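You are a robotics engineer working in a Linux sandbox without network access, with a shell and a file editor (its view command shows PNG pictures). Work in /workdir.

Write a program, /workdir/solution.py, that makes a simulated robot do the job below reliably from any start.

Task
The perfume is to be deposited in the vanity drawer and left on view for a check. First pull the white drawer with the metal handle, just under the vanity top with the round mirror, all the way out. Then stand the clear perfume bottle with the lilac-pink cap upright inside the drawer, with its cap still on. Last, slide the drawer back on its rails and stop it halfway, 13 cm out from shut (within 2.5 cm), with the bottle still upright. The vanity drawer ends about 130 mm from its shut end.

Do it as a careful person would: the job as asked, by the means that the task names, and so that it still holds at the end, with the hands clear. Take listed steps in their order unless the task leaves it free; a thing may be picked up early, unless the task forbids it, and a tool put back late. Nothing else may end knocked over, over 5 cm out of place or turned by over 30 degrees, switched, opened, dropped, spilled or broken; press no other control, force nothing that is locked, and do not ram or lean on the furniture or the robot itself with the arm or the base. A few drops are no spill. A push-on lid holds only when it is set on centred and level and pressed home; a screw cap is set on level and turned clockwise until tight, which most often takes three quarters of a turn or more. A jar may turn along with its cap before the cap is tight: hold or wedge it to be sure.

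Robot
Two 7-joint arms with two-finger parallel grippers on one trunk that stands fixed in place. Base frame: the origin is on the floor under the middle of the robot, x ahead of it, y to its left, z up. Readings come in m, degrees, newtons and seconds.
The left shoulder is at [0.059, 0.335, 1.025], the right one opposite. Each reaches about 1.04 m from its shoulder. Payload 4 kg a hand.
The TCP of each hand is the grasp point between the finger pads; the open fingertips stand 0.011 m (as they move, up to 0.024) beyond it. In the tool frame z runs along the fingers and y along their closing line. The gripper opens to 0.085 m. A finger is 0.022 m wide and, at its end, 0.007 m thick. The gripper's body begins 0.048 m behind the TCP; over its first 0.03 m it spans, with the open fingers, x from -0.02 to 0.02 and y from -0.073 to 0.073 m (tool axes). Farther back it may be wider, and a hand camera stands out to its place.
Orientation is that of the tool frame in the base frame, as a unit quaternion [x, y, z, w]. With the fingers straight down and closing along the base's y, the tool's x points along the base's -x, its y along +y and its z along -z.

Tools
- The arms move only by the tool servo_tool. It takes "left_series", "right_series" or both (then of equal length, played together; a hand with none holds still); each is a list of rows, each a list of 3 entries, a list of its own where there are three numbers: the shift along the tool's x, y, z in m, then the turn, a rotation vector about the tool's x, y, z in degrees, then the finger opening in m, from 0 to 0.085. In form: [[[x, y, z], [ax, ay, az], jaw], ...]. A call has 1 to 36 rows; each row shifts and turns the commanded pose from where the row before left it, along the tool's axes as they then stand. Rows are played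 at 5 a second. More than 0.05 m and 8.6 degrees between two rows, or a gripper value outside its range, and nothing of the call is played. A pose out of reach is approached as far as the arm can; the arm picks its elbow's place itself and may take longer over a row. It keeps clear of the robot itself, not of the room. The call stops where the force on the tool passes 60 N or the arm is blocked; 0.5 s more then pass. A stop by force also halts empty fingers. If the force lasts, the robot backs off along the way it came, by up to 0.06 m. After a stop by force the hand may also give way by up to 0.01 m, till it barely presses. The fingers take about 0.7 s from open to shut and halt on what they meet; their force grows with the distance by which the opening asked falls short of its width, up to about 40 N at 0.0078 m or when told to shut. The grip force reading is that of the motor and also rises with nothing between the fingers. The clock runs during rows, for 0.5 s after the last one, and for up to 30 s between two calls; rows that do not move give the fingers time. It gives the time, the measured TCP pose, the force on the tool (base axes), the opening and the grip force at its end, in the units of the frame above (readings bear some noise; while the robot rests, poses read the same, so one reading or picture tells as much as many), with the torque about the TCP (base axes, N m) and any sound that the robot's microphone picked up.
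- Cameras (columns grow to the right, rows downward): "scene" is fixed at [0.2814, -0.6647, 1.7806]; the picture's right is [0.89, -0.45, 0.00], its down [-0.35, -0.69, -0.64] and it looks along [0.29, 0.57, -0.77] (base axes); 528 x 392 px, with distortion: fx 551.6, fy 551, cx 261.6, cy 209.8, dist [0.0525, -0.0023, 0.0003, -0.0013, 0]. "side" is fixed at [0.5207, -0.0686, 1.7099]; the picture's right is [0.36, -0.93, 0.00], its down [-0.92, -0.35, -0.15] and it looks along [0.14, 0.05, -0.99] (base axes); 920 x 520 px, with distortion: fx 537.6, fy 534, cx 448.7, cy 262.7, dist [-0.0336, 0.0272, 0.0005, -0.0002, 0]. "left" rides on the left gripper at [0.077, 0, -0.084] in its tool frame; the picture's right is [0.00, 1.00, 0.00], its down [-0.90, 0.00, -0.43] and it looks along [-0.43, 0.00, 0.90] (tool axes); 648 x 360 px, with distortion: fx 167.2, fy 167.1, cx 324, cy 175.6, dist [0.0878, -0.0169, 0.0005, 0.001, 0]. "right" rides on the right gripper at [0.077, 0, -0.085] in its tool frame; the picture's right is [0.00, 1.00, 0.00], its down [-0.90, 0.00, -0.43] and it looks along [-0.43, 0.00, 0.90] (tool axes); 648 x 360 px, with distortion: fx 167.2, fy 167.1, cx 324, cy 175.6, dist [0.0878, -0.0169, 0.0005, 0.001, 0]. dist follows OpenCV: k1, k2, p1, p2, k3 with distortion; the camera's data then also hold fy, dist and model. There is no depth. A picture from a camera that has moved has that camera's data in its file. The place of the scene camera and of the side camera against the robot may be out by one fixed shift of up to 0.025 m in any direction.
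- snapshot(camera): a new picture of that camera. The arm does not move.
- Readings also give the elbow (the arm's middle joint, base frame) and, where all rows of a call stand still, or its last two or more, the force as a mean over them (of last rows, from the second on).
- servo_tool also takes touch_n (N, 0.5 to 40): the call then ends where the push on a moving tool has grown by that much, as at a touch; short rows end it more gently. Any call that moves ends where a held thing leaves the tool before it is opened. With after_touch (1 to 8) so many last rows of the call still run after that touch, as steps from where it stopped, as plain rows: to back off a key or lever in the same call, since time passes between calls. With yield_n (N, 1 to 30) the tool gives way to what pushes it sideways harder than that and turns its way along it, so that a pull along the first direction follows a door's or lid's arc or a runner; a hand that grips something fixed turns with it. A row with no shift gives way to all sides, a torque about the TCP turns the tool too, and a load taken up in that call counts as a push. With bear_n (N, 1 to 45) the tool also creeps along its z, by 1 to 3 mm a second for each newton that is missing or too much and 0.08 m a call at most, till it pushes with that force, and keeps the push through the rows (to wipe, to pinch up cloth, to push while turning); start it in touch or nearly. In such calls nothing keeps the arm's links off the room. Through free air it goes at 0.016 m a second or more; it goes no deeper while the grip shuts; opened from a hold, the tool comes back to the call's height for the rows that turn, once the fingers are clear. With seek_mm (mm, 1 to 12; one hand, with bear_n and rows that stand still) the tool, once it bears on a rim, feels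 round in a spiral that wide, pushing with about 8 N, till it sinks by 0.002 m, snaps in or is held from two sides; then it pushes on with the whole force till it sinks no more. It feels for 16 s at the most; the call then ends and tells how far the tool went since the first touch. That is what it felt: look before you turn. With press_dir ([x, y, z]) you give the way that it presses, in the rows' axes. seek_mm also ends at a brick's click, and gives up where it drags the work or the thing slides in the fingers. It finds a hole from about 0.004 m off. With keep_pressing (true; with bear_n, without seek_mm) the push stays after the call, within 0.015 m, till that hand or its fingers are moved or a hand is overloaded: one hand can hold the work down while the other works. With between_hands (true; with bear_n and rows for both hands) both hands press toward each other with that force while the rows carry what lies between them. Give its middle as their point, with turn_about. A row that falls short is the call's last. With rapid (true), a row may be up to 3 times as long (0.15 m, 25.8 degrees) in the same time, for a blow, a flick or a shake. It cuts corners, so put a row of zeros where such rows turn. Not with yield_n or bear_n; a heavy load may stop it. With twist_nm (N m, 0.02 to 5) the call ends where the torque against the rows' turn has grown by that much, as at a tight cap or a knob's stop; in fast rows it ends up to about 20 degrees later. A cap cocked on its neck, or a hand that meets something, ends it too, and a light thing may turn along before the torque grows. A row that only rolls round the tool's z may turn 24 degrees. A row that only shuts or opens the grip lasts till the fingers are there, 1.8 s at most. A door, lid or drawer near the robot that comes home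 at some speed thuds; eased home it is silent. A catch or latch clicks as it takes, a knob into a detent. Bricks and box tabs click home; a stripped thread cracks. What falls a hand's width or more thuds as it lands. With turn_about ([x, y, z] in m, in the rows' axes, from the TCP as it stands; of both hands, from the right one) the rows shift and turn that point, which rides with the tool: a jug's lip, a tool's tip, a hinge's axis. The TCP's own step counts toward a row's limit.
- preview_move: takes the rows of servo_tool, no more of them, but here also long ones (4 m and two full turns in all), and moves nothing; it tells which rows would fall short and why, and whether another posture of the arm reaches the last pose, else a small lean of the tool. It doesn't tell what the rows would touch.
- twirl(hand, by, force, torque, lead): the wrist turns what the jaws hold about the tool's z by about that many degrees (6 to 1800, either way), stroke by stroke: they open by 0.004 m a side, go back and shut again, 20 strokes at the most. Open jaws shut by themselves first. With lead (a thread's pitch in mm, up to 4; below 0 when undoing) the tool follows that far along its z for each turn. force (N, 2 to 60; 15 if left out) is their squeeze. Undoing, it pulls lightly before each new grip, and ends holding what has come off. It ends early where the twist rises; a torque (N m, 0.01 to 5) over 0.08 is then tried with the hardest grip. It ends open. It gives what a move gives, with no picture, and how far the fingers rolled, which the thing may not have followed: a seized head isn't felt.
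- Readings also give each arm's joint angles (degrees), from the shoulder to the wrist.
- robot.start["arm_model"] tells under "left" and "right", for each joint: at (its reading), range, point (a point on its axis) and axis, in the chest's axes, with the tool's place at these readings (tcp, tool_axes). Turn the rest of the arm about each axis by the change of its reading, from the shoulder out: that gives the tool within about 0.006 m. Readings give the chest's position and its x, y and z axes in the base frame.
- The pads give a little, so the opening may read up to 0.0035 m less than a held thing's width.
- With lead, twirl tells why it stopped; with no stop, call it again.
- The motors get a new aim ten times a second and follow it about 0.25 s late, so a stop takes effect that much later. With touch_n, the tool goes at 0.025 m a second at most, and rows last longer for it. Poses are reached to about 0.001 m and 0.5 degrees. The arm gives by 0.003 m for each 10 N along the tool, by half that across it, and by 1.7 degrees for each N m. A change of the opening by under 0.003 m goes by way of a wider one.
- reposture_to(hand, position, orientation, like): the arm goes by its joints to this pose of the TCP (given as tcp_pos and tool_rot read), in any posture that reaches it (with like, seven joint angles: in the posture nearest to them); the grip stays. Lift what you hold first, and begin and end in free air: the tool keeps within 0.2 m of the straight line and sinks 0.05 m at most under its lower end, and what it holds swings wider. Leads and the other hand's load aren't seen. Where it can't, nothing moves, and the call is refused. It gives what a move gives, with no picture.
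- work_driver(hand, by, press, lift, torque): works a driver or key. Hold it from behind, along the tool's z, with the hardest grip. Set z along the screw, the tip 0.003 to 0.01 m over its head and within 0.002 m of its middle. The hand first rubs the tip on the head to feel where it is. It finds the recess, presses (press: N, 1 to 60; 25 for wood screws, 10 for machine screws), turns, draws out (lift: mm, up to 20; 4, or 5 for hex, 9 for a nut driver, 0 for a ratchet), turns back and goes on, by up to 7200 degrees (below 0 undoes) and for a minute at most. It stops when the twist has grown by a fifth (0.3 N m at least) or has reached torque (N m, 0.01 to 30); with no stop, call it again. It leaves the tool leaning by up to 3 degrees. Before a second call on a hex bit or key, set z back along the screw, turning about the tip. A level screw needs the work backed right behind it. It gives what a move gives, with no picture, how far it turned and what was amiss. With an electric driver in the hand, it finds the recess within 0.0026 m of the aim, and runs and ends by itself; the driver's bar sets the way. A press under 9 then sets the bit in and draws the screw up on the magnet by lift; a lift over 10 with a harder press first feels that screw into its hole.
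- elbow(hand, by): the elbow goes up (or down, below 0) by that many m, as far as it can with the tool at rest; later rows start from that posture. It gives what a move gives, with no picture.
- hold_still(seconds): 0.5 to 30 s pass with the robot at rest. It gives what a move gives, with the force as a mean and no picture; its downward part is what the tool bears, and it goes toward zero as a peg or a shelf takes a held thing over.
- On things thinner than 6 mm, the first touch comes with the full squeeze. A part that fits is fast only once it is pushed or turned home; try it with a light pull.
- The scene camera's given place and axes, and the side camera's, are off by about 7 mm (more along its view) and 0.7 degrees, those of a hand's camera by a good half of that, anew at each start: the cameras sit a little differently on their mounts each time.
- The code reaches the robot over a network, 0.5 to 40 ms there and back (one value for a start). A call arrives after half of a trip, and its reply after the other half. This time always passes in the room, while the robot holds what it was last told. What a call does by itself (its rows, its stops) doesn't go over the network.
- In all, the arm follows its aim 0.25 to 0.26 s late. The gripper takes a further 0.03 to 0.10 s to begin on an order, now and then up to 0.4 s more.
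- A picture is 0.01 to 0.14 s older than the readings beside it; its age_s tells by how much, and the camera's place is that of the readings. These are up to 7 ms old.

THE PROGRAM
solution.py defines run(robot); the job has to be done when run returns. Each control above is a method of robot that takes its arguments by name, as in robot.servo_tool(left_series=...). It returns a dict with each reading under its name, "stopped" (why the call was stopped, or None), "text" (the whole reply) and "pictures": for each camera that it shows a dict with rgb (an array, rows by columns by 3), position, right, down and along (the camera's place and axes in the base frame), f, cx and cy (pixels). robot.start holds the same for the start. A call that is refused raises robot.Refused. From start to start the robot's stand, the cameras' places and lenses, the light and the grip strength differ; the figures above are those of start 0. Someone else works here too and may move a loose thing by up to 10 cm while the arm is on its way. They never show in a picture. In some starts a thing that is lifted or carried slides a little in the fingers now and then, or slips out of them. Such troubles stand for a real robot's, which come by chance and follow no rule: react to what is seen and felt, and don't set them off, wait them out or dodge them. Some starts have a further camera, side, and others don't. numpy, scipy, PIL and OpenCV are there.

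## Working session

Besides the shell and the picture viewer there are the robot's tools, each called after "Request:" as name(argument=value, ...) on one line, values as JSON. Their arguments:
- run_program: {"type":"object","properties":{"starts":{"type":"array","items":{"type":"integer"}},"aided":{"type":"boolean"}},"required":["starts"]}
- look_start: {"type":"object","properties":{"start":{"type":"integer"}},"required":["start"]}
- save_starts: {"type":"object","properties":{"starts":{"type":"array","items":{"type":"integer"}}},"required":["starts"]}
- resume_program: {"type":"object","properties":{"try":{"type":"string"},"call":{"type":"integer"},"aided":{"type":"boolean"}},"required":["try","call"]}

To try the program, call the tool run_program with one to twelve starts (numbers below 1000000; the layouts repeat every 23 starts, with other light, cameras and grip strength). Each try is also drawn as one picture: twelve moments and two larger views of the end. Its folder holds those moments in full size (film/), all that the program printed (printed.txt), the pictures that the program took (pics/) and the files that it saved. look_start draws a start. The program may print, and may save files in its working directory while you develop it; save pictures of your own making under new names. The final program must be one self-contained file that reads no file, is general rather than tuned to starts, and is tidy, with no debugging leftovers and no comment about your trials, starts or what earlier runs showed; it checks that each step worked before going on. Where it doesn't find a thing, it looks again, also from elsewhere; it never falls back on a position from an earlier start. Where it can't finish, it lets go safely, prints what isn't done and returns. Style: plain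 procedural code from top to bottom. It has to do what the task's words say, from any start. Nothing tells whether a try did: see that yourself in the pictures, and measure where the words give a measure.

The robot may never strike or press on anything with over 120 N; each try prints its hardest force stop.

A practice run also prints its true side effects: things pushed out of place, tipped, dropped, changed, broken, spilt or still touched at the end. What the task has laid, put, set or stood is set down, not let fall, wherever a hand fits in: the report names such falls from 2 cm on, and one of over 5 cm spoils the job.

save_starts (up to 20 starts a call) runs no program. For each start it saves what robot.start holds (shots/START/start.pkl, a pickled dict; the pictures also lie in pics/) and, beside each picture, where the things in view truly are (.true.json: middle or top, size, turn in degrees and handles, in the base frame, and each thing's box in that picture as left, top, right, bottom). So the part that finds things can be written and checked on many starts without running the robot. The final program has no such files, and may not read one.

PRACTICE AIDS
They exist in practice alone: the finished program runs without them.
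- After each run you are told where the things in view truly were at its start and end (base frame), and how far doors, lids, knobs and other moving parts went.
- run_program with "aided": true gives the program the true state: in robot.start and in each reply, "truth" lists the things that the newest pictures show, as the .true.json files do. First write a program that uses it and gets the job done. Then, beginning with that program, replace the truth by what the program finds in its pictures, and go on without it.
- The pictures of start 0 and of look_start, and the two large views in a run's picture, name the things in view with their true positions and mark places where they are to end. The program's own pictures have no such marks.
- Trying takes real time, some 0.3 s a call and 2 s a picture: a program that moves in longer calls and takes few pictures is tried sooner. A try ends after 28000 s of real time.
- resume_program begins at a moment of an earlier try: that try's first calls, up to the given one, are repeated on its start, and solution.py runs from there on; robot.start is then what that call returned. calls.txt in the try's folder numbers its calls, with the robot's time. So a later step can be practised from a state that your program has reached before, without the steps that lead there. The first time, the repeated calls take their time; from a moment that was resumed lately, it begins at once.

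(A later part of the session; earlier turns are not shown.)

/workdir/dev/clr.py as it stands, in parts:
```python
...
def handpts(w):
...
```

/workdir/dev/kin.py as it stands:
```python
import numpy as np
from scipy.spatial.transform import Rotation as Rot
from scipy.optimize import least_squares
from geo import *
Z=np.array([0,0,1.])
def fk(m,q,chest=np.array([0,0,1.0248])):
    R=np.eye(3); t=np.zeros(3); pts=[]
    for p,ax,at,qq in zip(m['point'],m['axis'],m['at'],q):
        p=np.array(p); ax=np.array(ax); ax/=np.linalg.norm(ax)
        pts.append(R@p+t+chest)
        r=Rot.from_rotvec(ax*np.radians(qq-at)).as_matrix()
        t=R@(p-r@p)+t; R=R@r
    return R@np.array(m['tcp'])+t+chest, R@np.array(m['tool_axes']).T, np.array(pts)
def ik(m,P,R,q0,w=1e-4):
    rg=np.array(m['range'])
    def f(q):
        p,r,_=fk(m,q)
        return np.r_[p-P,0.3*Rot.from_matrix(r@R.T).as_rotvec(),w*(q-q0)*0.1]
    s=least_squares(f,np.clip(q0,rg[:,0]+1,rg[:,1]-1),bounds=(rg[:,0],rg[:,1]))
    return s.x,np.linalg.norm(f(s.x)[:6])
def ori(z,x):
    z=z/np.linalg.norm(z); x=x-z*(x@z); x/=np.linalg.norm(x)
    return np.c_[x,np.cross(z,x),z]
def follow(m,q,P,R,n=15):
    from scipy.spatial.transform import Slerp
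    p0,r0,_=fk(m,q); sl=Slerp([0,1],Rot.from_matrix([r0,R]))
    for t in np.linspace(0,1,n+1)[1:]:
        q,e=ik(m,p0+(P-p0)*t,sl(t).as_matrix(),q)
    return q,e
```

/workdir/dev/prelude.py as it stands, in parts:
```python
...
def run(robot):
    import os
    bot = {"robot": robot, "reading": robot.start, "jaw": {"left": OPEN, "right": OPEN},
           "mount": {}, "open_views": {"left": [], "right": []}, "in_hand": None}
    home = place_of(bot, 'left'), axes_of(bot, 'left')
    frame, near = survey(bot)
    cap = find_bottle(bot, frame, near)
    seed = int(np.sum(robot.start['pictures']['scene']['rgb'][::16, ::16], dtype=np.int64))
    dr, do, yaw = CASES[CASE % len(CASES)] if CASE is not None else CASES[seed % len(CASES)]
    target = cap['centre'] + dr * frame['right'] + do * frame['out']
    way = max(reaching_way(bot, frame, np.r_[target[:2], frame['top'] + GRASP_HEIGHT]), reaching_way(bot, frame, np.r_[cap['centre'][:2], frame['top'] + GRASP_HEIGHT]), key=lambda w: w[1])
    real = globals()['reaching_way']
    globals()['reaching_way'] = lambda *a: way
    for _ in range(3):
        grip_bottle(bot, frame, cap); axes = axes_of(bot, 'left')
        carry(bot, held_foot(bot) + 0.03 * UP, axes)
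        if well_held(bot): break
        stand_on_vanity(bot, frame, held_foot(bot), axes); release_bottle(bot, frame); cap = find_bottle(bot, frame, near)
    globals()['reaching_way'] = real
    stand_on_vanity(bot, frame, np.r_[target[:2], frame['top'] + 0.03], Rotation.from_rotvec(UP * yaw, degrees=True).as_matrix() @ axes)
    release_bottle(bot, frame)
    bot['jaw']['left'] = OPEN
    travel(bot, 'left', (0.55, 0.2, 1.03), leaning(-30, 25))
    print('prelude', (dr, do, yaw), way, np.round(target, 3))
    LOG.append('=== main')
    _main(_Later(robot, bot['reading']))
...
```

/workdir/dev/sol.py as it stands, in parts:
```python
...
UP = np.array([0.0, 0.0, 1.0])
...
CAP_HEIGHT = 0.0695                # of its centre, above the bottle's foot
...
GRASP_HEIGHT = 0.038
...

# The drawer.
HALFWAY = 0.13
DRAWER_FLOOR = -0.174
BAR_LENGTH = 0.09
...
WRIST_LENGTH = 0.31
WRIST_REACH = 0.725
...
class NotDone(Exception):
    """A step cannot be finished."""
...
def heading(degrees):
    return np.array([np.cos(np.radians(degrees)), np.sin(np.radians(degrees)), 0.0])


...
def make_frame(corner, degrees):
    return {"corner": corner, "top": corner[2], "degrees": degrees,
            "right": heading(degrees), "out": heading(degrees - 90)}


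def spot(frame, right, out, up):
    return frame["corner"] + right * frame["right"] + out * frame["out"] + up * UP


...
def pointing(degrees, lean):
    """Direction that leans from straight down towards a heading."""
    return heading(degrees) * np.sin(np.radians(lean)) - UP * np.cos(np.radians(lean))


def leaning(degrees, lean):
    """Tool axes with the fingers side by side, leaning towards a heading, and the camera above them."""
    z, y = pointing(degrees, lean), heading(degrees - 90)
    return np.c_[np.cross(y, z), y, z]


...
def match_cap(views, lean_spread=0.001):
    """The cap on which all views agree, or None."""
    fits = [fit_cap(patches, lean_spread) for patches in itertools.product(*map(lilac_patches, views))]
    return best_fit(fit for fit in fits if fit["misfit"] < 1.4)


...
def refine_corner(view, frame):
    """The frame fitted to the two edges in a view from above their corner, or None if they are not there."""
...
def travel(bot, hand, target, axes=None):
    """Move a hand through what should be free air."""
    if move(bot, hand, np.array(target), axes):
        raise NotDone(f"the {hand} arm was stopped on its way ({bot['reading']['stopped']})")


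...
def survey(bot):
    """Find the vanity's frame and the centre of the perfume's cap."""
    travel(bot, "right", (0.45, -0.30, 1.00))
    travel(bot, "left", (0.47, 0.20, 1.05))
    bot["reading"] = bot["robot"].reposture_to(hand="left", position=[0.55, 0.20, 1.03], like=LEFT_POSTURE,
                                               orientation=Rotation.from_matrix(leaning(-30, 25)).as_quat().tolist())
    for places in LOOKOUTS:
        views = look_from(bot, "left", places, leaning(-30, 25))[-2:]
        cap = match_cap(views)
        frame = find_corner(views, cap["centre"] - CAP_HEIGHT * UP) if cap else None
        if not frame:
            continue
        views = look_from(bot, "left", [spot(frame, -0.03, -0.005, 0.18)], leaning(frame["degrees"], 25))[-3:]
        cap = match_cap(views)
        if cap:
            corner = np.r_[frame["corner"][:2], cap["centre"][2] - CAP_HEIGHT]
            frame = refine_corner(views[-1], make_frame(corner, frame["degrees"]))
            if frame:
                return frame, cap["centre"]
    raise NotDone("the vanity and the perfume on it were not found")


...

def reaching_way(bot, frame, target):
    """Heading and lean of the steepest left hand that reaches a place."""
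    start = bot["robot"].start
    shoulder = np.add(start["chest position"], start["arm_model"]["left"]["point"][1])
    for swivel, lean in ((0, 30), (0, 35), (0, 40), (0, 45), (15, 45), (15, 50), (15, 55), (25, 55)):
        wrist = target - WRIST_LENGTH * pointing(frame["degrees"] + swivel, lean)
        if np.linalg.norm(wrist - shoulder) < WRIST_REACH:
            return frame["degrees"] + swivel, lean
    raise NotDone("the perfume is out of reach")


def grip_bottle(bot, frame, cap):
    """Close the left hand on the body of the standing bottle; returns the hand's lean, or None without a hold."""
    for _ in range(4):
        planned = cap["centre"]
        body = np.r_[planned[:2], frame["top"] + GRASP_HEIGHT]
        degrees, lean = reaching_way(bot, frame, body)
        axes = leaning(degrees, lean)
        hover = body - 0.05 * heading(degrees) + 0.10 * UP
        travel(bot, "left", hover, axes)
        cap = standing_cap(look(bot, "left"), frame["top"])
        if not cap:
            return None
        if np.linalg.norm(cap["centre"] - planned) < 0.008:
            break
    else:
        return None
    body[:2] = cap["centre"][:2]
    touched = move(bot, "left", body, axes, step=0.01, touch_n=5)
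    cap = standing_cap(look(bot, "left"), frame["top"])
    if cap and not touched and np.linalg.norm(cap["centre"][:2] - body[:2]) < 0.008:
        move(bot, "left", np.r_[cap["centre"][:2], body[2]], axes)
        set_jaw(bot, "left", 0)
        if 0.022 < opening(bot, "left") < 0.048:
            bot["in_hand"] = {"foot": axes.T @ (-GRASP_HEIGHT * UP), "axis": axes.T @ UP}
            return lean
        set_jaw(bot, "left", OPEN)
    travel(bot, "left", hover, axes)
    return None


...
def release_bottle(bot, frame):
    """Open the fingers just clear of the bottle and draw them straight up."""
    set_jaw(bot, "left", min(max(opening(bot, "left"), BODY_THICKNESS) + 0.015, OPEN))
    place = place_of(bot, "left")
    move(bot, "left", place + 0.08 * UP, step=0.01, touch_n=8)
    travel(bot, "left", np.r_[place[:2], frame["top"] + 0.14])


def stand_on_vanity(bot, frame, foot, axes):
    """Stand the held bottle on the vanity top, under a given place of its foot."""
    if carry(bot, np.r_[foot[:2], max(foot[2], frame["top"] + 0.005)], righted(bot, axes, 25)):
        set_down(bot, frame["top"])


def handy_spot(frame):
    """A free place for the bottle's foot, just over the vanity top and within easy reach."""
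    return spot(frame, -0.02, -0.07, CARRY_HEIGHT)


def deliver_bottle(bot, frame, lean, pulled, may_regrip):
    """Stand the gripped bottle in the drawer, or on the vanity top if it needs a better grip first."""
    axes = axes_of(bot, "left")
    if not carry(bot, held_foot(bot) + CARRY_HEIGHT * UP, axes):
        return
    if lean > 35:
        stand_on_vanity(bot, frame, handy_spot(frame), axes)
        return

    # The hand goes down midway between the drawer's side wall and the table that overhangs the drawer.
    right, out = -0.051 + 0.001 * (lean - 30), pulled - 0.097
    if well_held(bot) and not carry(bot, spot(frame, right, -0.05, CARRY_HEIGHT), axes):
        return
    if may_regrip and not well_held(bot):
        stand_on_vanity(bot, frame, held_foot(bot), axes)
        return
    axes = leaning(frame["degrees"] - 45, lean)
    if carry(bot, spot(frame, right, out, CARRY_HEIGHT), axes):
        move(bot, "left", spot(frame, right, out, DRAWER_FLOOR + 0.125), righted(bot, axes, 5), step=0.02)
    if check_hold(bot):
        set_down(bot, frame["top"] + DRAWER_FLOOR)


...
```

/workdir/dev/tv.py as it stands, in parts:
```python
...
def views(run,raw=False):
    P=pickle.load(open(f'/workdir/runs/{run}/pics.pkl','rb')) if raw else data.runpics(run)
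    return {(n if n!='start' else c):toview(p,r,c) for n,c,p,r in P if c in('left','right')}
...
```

View /workdir/dev/m2.png

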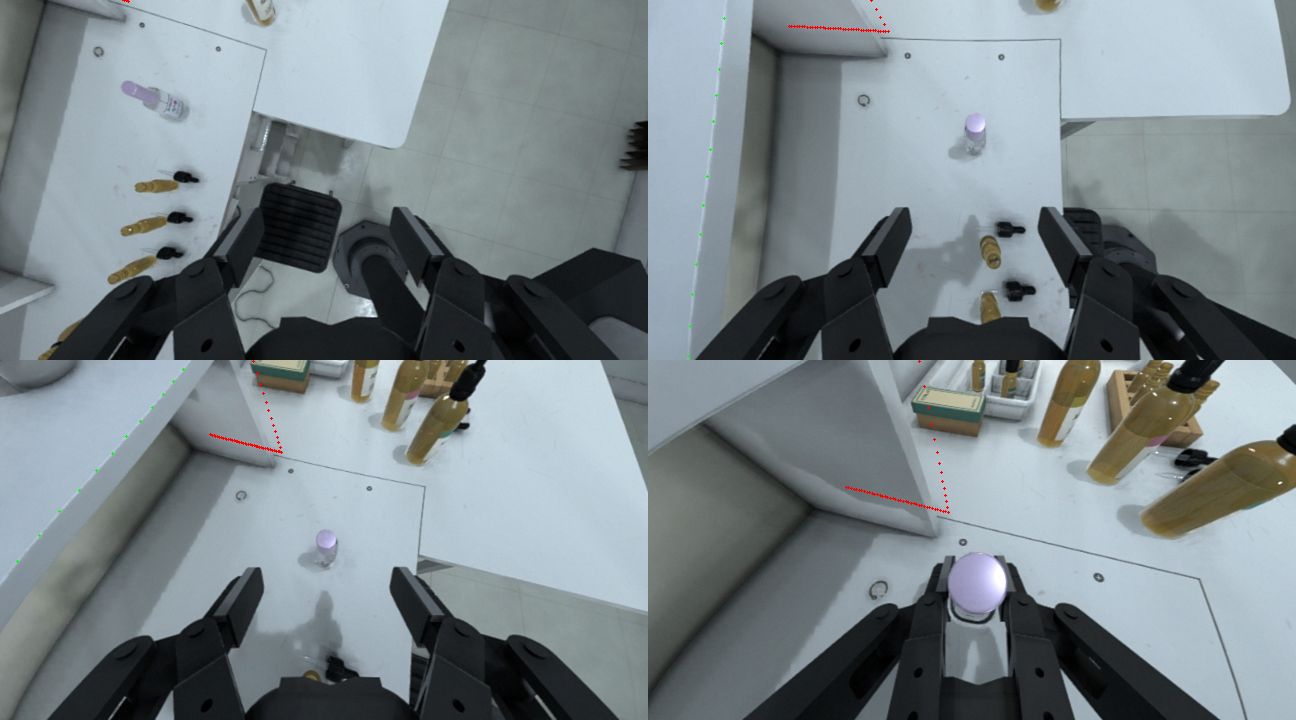

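```bash
cd /workdir/dev && cat > plan.py <<'E'
import numpy as np, sys
from clr import handpts
from sol import *
BOX=np.array([[[-1,-1,.144],[1,-.26,1]],[[.098,-1,0],[.12,-.258,1]],[[-.2,-.122,0],[-.173,-.094,.06]],[[-.273,-.122,0],[-.246,-.094,.06]],[[-.35,-.122,0],[-.32,-.09,.06]],[[-.44,-.135,0],[-.395,-.09,.115]],[[.16,-.04,0],[.2,0,.15]],[[-1,-1,-1],[1,1,0]]])
def clear(P):
    d=np.maximum(BOX[:,0]-P[...,None,:],P[...,None,:]-BOX[:,1])
    return (np.linalg.norm(np.maximum(d,0),axis=-1)+np.minimum(d.max(-1),0)).min(-2)
H=handpts(.085); Hc=handpts(.03)
SH=np.array([0.059,0.335,1.025])
def evalway(fr,r,o,sw,lean):
    body=spot(fr,r,o,GRASP_HEIGHT); d=fr['degrees']+sw; A=leaning(d,lean)
    reach=np.linalg.norm(body-WRIST_LENGTH*pointing(d,lean)-SH)
    hover=body-0.05*heading(d)+0.10*UP
    B=np.c_[fr['right'],fr['out'],UP]
    c=[clear((p+H@A.T-fr['corner'])@B) for p in np.linspace(hover,body,8)]
    c+=[clear((p+Hc@A.T-fr['corner'])@B) for p in np.linspace(body+.03*UP,spot(fr,-.02,-.07,.068),5)]
    c=np.concatenate(c); c=c.min(0); c[-1]+=0.01
    return reach,c.min()
if __name__=='__main__':
  for corner in ([.762,.082,.755],[.7975,.047,.755],[.797,-.024,.755]):
    fr=make_frame(np.array(corner),-45); print(corner)
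    for do in (-.1,-.085,-.07,-.055,-.04,0,.05):
        row=[]
        for dr in (-.1,-.08,-.06,-.03,0,.03,.06,.08,.1):
            if np.hypot(dr,do)>.106: row.append(' '*13); continue
            res=[(sw,lean)+evalway(fr,-.042+dr,-.131+do,sw,lean) for sw in (0,15,30,45,60,75) for lean in (30,35,40,45,50,55)]
            ok=[x for x in res if x[2]<.725]
            good=[x for x in ok if x[3]>.012]
            x=good[0] if good else max(ok,key=lambda x:x[3],default=(0,0,0,0))
            row.append('%2d/%2d c%3.0f   '%(x[0],x[1],x[3]*1e3))
        print('%6.3f'%(-.131+do),''.join(row))
E
OMP_NUM_THREADS=1 python plan.py
```

```text
[0.762, 0.082, 0.755]Traceback (most recent call last):
  File "/workdir/dev/plan.py", line 26, in <module>
    res=[(sw,lean)+evalway(fr,-.042+dr,-.131+do,sw,lean) for sw in (0,15,30,45,60,75) for lean in (30,35,40,45,50,55)]
                   ~~~~~~~^^^^^^^^^^^^^^^^^^^^^^^^^^^^^^
  File "/workdir/dev/plan.py", line 17, in evalway
    c=np.concatenate(c); c=c.min(0); c[-1]+=0.01
                                     ~^^^^
IndexError: invalid index to scalar variable.
```

```bash
cd /workdir/dev && sed -i 's/    c=np.concatenate(c); c=c.min(0); c\[-1\]+=0.01/    c=np.concatenate(c)/; s/\[\[-1,-1,-1\],\[1,1,0\]\]/[[-1,-1,-1],[1,1,-0.01]]/' plan.py && OMP_NUM_THREADS=1 python plan.py
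```

```text
[0.762, 0.082, 0.755]
-0.231                                        45/50 c 14   45/50 c 14   45/50 c 14                                          
-0.216                           45/35 c 18   45/35 c 18   45/35 c 18   45/35 c 18   45/35 c 18                             
-0.201                           30/30 c 16   30/30 c 16   30/30 c 16   30/30 c 16   30/30 c 16                             
-0.186              15/30 c 14   15/30 c 14   15/30 c 14   15/30 c 14   15/30 c 14   15/30 c 14   15/35 c 15                
-0.171               0/30 c 16    0/30 c 16    0/30 c 16    0/30 c 16    0/30 c 16    0/35 c 16    0/40 c 16                
-0.131 45/30 c 10    0/30 c 14    0/30 c 22    0/30 c 26    0/30 c 33    0/30 c 33    0/30 c 33    0/30 c 33    0/35 c 33   
-0.081               0/30 c 14    0/30 c 22    0/30 c 26    0/30 c 33    0/30 c 33    0/30 c 33    0/30 c 33                
[0.7975, 0.047, 0.755]
-0.231                                        45/50 c 14   45/50 c 14   45/50 c 14                                          
-0.216                           45/35 c 18   45/35 c 18   45/35 c 18   45/35 c 18   45/40 c 25                             
-0.201                           30/30 c 16   30/30 c 16   30/30 c 16   30/35 c 17   30/40 c 19                             
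-0.186              15/30 c 14   15/30 c 14   15/30 c 14   15/30 c 14   15/35 c 15   15/40 c 16   15/45 c 17                
-0.171               0/30 c 16    0/30 c 16    0/30 c 16    0/30 c 16    0/40 c 16    0/45 c 16    0/50 c 16                
-0.131 45/30 c 10    0/30 c 14    0/30 c 22    0/30 c 26    0/30 c 33    0/30 c 33    0/35 c 33    0/40 c 33    0/45 c 32   
-0.081               0/30 c 14    0/30 c 22    0/30 c 26    0/30 c 33    0/30 c 33    0/30 c 33    0/35 c 33                
[0.797, -0.024, 0.755]
-0.231                                        45/50 c 14   45/50 c 14   45/50 c 14                                          
-0.216                           45/35 c 18   45/35 c 18   45/35 c 18   45/40 c 25   45/45 c 27                             
-0.201                           30/30 c 16   30/30 c 16   30/30 c 16   30/35 c 17   30/40 c 19                             
-0.186              15/30 c 14   15/30 c 14   15/30 c 14   15/30 c 14   15/35 c 15   15/40 c 16   15/45 c 17                
-0.171               0/30 c 16    0/30 c 16    0/30 c 16    0/35 c 16    0/40 c 16    0/45 c 16    0/55 c 16                
-0.131 45/30 c 10    0/30 c 14    0/30 c 22    0/30 c 26    0/30 c 33    0/35 c 33    0/40 c 33    0/45 c 32    0/50 c 33   
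-0.081               0/30 c 14    0/30 c 22    0/30 c 26    0/30 c 33    0/30 c 33    0/35 c 33    0/40 c 33                
```

```bash
cd /workdir/dev && python - <<'E'
s=open('sol.py').read()
old=s[s.index('def reaching_way'):s.index('def grip_bottle')]
new='''def reaching_way(bot, frame, target):
    """Heading and lean of the steepest left hand that reaches a place and keeps clear of the shelf behind it."""
    start = bot["robot"].start
    shoulder = np.add(start["chest position"], start["arm_model"]["left"]["point"][1])
    gap = (target - frame["corner"]) @ frame["out"] - SHELF_EDGE
    least_swivel = np.interp(gap, [0.045, 0.09], [45, 0])
    least_lean = np.interp(gap, [0.025, 0.05], [55, 30])
    for swivel, lean in itertools.product(least_swivel + np.array([0, 15, 25]), np.arange(least_lean, 56, 2.5)):
        wrist = target - WRIST_LENGTH * pointing(frame["degrees"] + swivel, lean)
        if np.linalg.norm(wrist - shoulder) < WRIST_REACH:
            return frame["degrees"] + swivel, lean
    raise NotDone("the perfume is out of reach")


'''
s=s.replace(old,new)
s=s.replace('''# The drawer.
HALFWAY = 0.13
''','''# The vanity and its drawer.
SHELF_EDGE = -0.26
HALFWAY = 0.13
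''')
s=s.replace('''        stand_on_vanity(bot, frame, handy_spot(frame), axes)
        return

    # The hand''','''        stand_on_vanity(bot, frame, handy_spot(frame), leaning(frame["degrees"], lean))
        return

    # The hand''')
old=s[s.index('        cap = match_cap(views)\n        if cap:\n'):s.index('    raise NotDone("the vanity and the perfume')]
new='''        centre = (match_cap(views) or cap)["centre"]
        corner = np.r_[frame["corner"][:2], centre[2] - CAP_HEIGHT]
        frame = refine_corner(views[-1], make_frame(corner, frame["degrees"]))
        if frame:
            return frame, centre
'''
s=s.replace(old,new)
open('sol.py','w').write(s)
E
cat > plan2.py <<'E'
from plan import *
import types
bot={'robot':types.SimpleNamespace(start={'chest position':[0,0,1.025],'arm_model':{'left':{'point':[0,[0.059,0.335,0]]}}})}
Hr=handpts(.055)
for corner in ([.762,.082,.755],[.7975,.047,.755],[.797,-.024,.755]):
    fr=make_frame(np.array(corner),-45); print(corner); B=np.c_[fr['right'],fr['out'],UP]
    for do in (-.1,-.085,-.07,-.055,-.04,0,.05,.09):
        row=[]
        for dr in (-.1,-.08,-.06,-.03,0,.03,.06,.08,.1):
            if np.hypot(dr,do)>.106: row.append(' '*14); continue
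            body=spot(fr,-.042+dr,-.131+do,GRASP_HEIGHT)
            d,lean=reaching_way(bot,fr,body); sw=d+45
            r,c=evalway(fr,-.042+dr,-.131+do,sw,lean)
            c2=min(clear((body+h*UP+Hr@leaning(d,lean).T-fr['corner'])@B).min() for h in np.arange(0,.103,.01))
            row.append('%2d/%2d %2.0f %3.0f  '%(sw,lean,c*1e3,c2*1e3))
        print('%6.3f '%(-.131+do),''.join(row))
E
OMP_NUM_THREADS=1 python plan2.py; sed -n '/^def survey/,/^# ---/p' sol.py
```

```text
[0.762, 0.082, 0.755]
-0.231                                            45/51 14  -5  45/51 14  -5  45/51 14  -5                                            
-0.216                              45/35 19   5  45/35 19   5  45/36 19   5  45/36 19   5  45/36 19   5                              
-0.201                              30/30 17   8  30/30 17   8  30/30 17   8  30/30 17   8  30/30 17   8                              
-0.186                16/30 15  12  15/30 15  12  15/30 15  12  16/30 15  12  15/30 15  12  16/30 15  12  15/32 16  13                
-0.171                 1/30 17  19   0/30 17  20   0/30 17  20   1/30 17  20   1/30 17  20   1/32 17  20   0/35 17  20                
-0.131   0/30  9   9   0/30 14  14   0/30 22  22   0/30 26  26   0/30 33  26   0/30 33  26   0/30 33  26   0/30 33  26   0/32 33  26  
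-0.081                 0/30 14  14   0/30 22  22   0/30 26  26   0/30 33  26   0/30 33  26   0/30 33  26   0/30 33  26                
-0.041                                             0/30 33  26   0/30 33  26   0/30 33  26                                            
[0.7975, 0.047, 0.755]
-0.231                                            45/50 14  -5  45/51 14  -5  45/51 14  -5                                            
-0.216                              45/36 19   5  45/36 19   5  45/36 19   5  45/36 19   5  45/41 25   7                              
-0.201                              31/30 17   8  30/30 17   8  31/30 17   8  31/32 18  10  30/37 19  11                              
-0.186                15/30 15  12  16/30 15  12  15/30 15  12  15/30 15  12  16/32 16  13  15/37 16  14  15/42 17  15                
-0.171                 1/30 17  19   0/30 17  20   0/30 17  20   1/30 17  20   1/35 17  20   1/42 17  20   0/47 17  20                
-0.131   0/30  9   9   0/30 14  14   0/30 22  22   0/30 26  26   0/30 33  26   0/30 33  26   0/35 33  26   0/40 33  27   0/45 32  27  
-0.081                 0/30 14  14   0/30 22  22   0/30 26  26   0/30 33  26   0/30 33  26   0/30 33  26   0/32 33  26                
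-0.041                                             0/30 33  26   0/30 33  26   0/30 33  26                                            
[0.797, -0.024, 0.755]
-0.231                                            45/50 14  -5  45/51 14  -5  45/51 14  -5                                            
-0.216                              45/36 19   5  45/35 19   5  45/36 19   5  45/38 23   6  45/43 26   8                              
-0.201                              30/30 17   8  30/30 17   8  31/30 17   8  31/35 19  11  30/40 20  12                              
-0.186                15/30 15  12  16/30 15  12  15/30 15  12  15/30 15  12  16/35 16  13  15/40 17  15  15/45 18  16                
-0.171                 1/30 17  19   0/30 17  20   0/30 17  20   1/32 17  20   1/37 17  20   0/45 17  20   0/50 17  20                
-0.131   0/30  9   9   0/30 14  14   0/30 22  22   0/30 26  26   0/30 33  26   0/32 33  26   0/37 33  27   0/42 32  27   0/50 33  28  
-0.081                 0/30 14  14   0/30 22  22   0/30 26  26   0/30 33  26   0/30 33  26   0/32 33  26   0/37 33  27                
-0.041                                             0/30 33  26   0/30 33  26   0/30 33  26                                            
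def survey(bot):
    """Find the vanity's frame and the centre of the perfume's cap."""
    travel(bot, "right", (0.45, -0.30, 1.00))
    travel(bot, "left", (0.47, 0.20, 1.05))
    bot["reading"] = bot["robot"].reposture_to(hand="left", position=[0.55, 0.20, 1.03], like=LEFT_POSTURE,
                                               orientation=Rotation.from_matrix(leaning(-30, 25)).as_quat().tolist())
    for places in LOOKOUTS:
        views = look_from(bot, "left", places, leaning(-30, 25))[-2:]
        cap = match_cap(views)
        frame = find_corner(views, cap["centre"] - CAP_HEIGHT * UP) if cap else None
        if not frame:
            continue
        views = look_from(bot, "left", [spot(frame, -0.03, -0.005, 0.18)], leaning(frame["degrees"], 25))[-3:]
        centre = (match_cap(views) or cap)["centre"]
        corner = np.r_[frame["corner"][:2], centre[2] - CAP_HEIGHT]
        frame = refine_corner(views[-1], make_frame(corner, frame["degrees"]))
        if frame:
            return frame, centre
    raise NotDone("the vanity and the perfume on it were not found")


# ---------------------------------------------------------------- the drawer
```

```bash
cd /workdir/dev && python - <<'E'
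s=open('sol.py').read()
s=s.replace('''    travel(bot, "left", np.r_[place[:2], frame["top"] + 0.14])
''','''    travel(bot, "left", np.r_[place[:2], frame["top"] + 0.14] + 0.03 * frame["out"])
''')
s=s.replace('"""Open the fingers just clear of the bottle and draw them straight up."""','"""Open the fingers just clear of the bottle and draw them up and away."""')
open('sol.py','w').write(s)
p=open('prelude.py').read()
import re
p=re.sub(r'CASES = .*','CASES = [(0, -0.10, 0), (0.10, 0, 0), (-0.10, 0, 0), (0.07, -0.07, 0), (-0.07, -0.07, 0), (0.04, -0.088, 0), (0.085, -0.05, 0)]',p,1)
p=re.sub(r'    way = max\(.*',"    way = tuple(np.maximum(reaching_way(bot, frame, np.r_[target[:2], frame['top'] + GRASP_HEIGHT]), reaching_way(bot, frame, np.r_[cap['centre'][:2], frame['top'] + GRASP_HEIGHT])))",p,1)
p=p.replace("    print('prelude', (dr, do, yaw), way, np.round(target, 3))\n","")
p=p.replace("    real = globals()","    print('prelude', (dr, do, yaw), np.round(way), np.round(target, 3))\n    real = globals()")
open('prelude.py','w').write(p)
E
cat sol.py prelude.py wrap.py > ../solution.py; cd ..; python -c "import ast;ast.parse(open('solution.py').read())"
```

```text
<stdin>:9: DeprecationWarning: 'count' is passed as positional argument
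<stdin>:10: DeprecationWarning: 'count' is passed as positional argument
```

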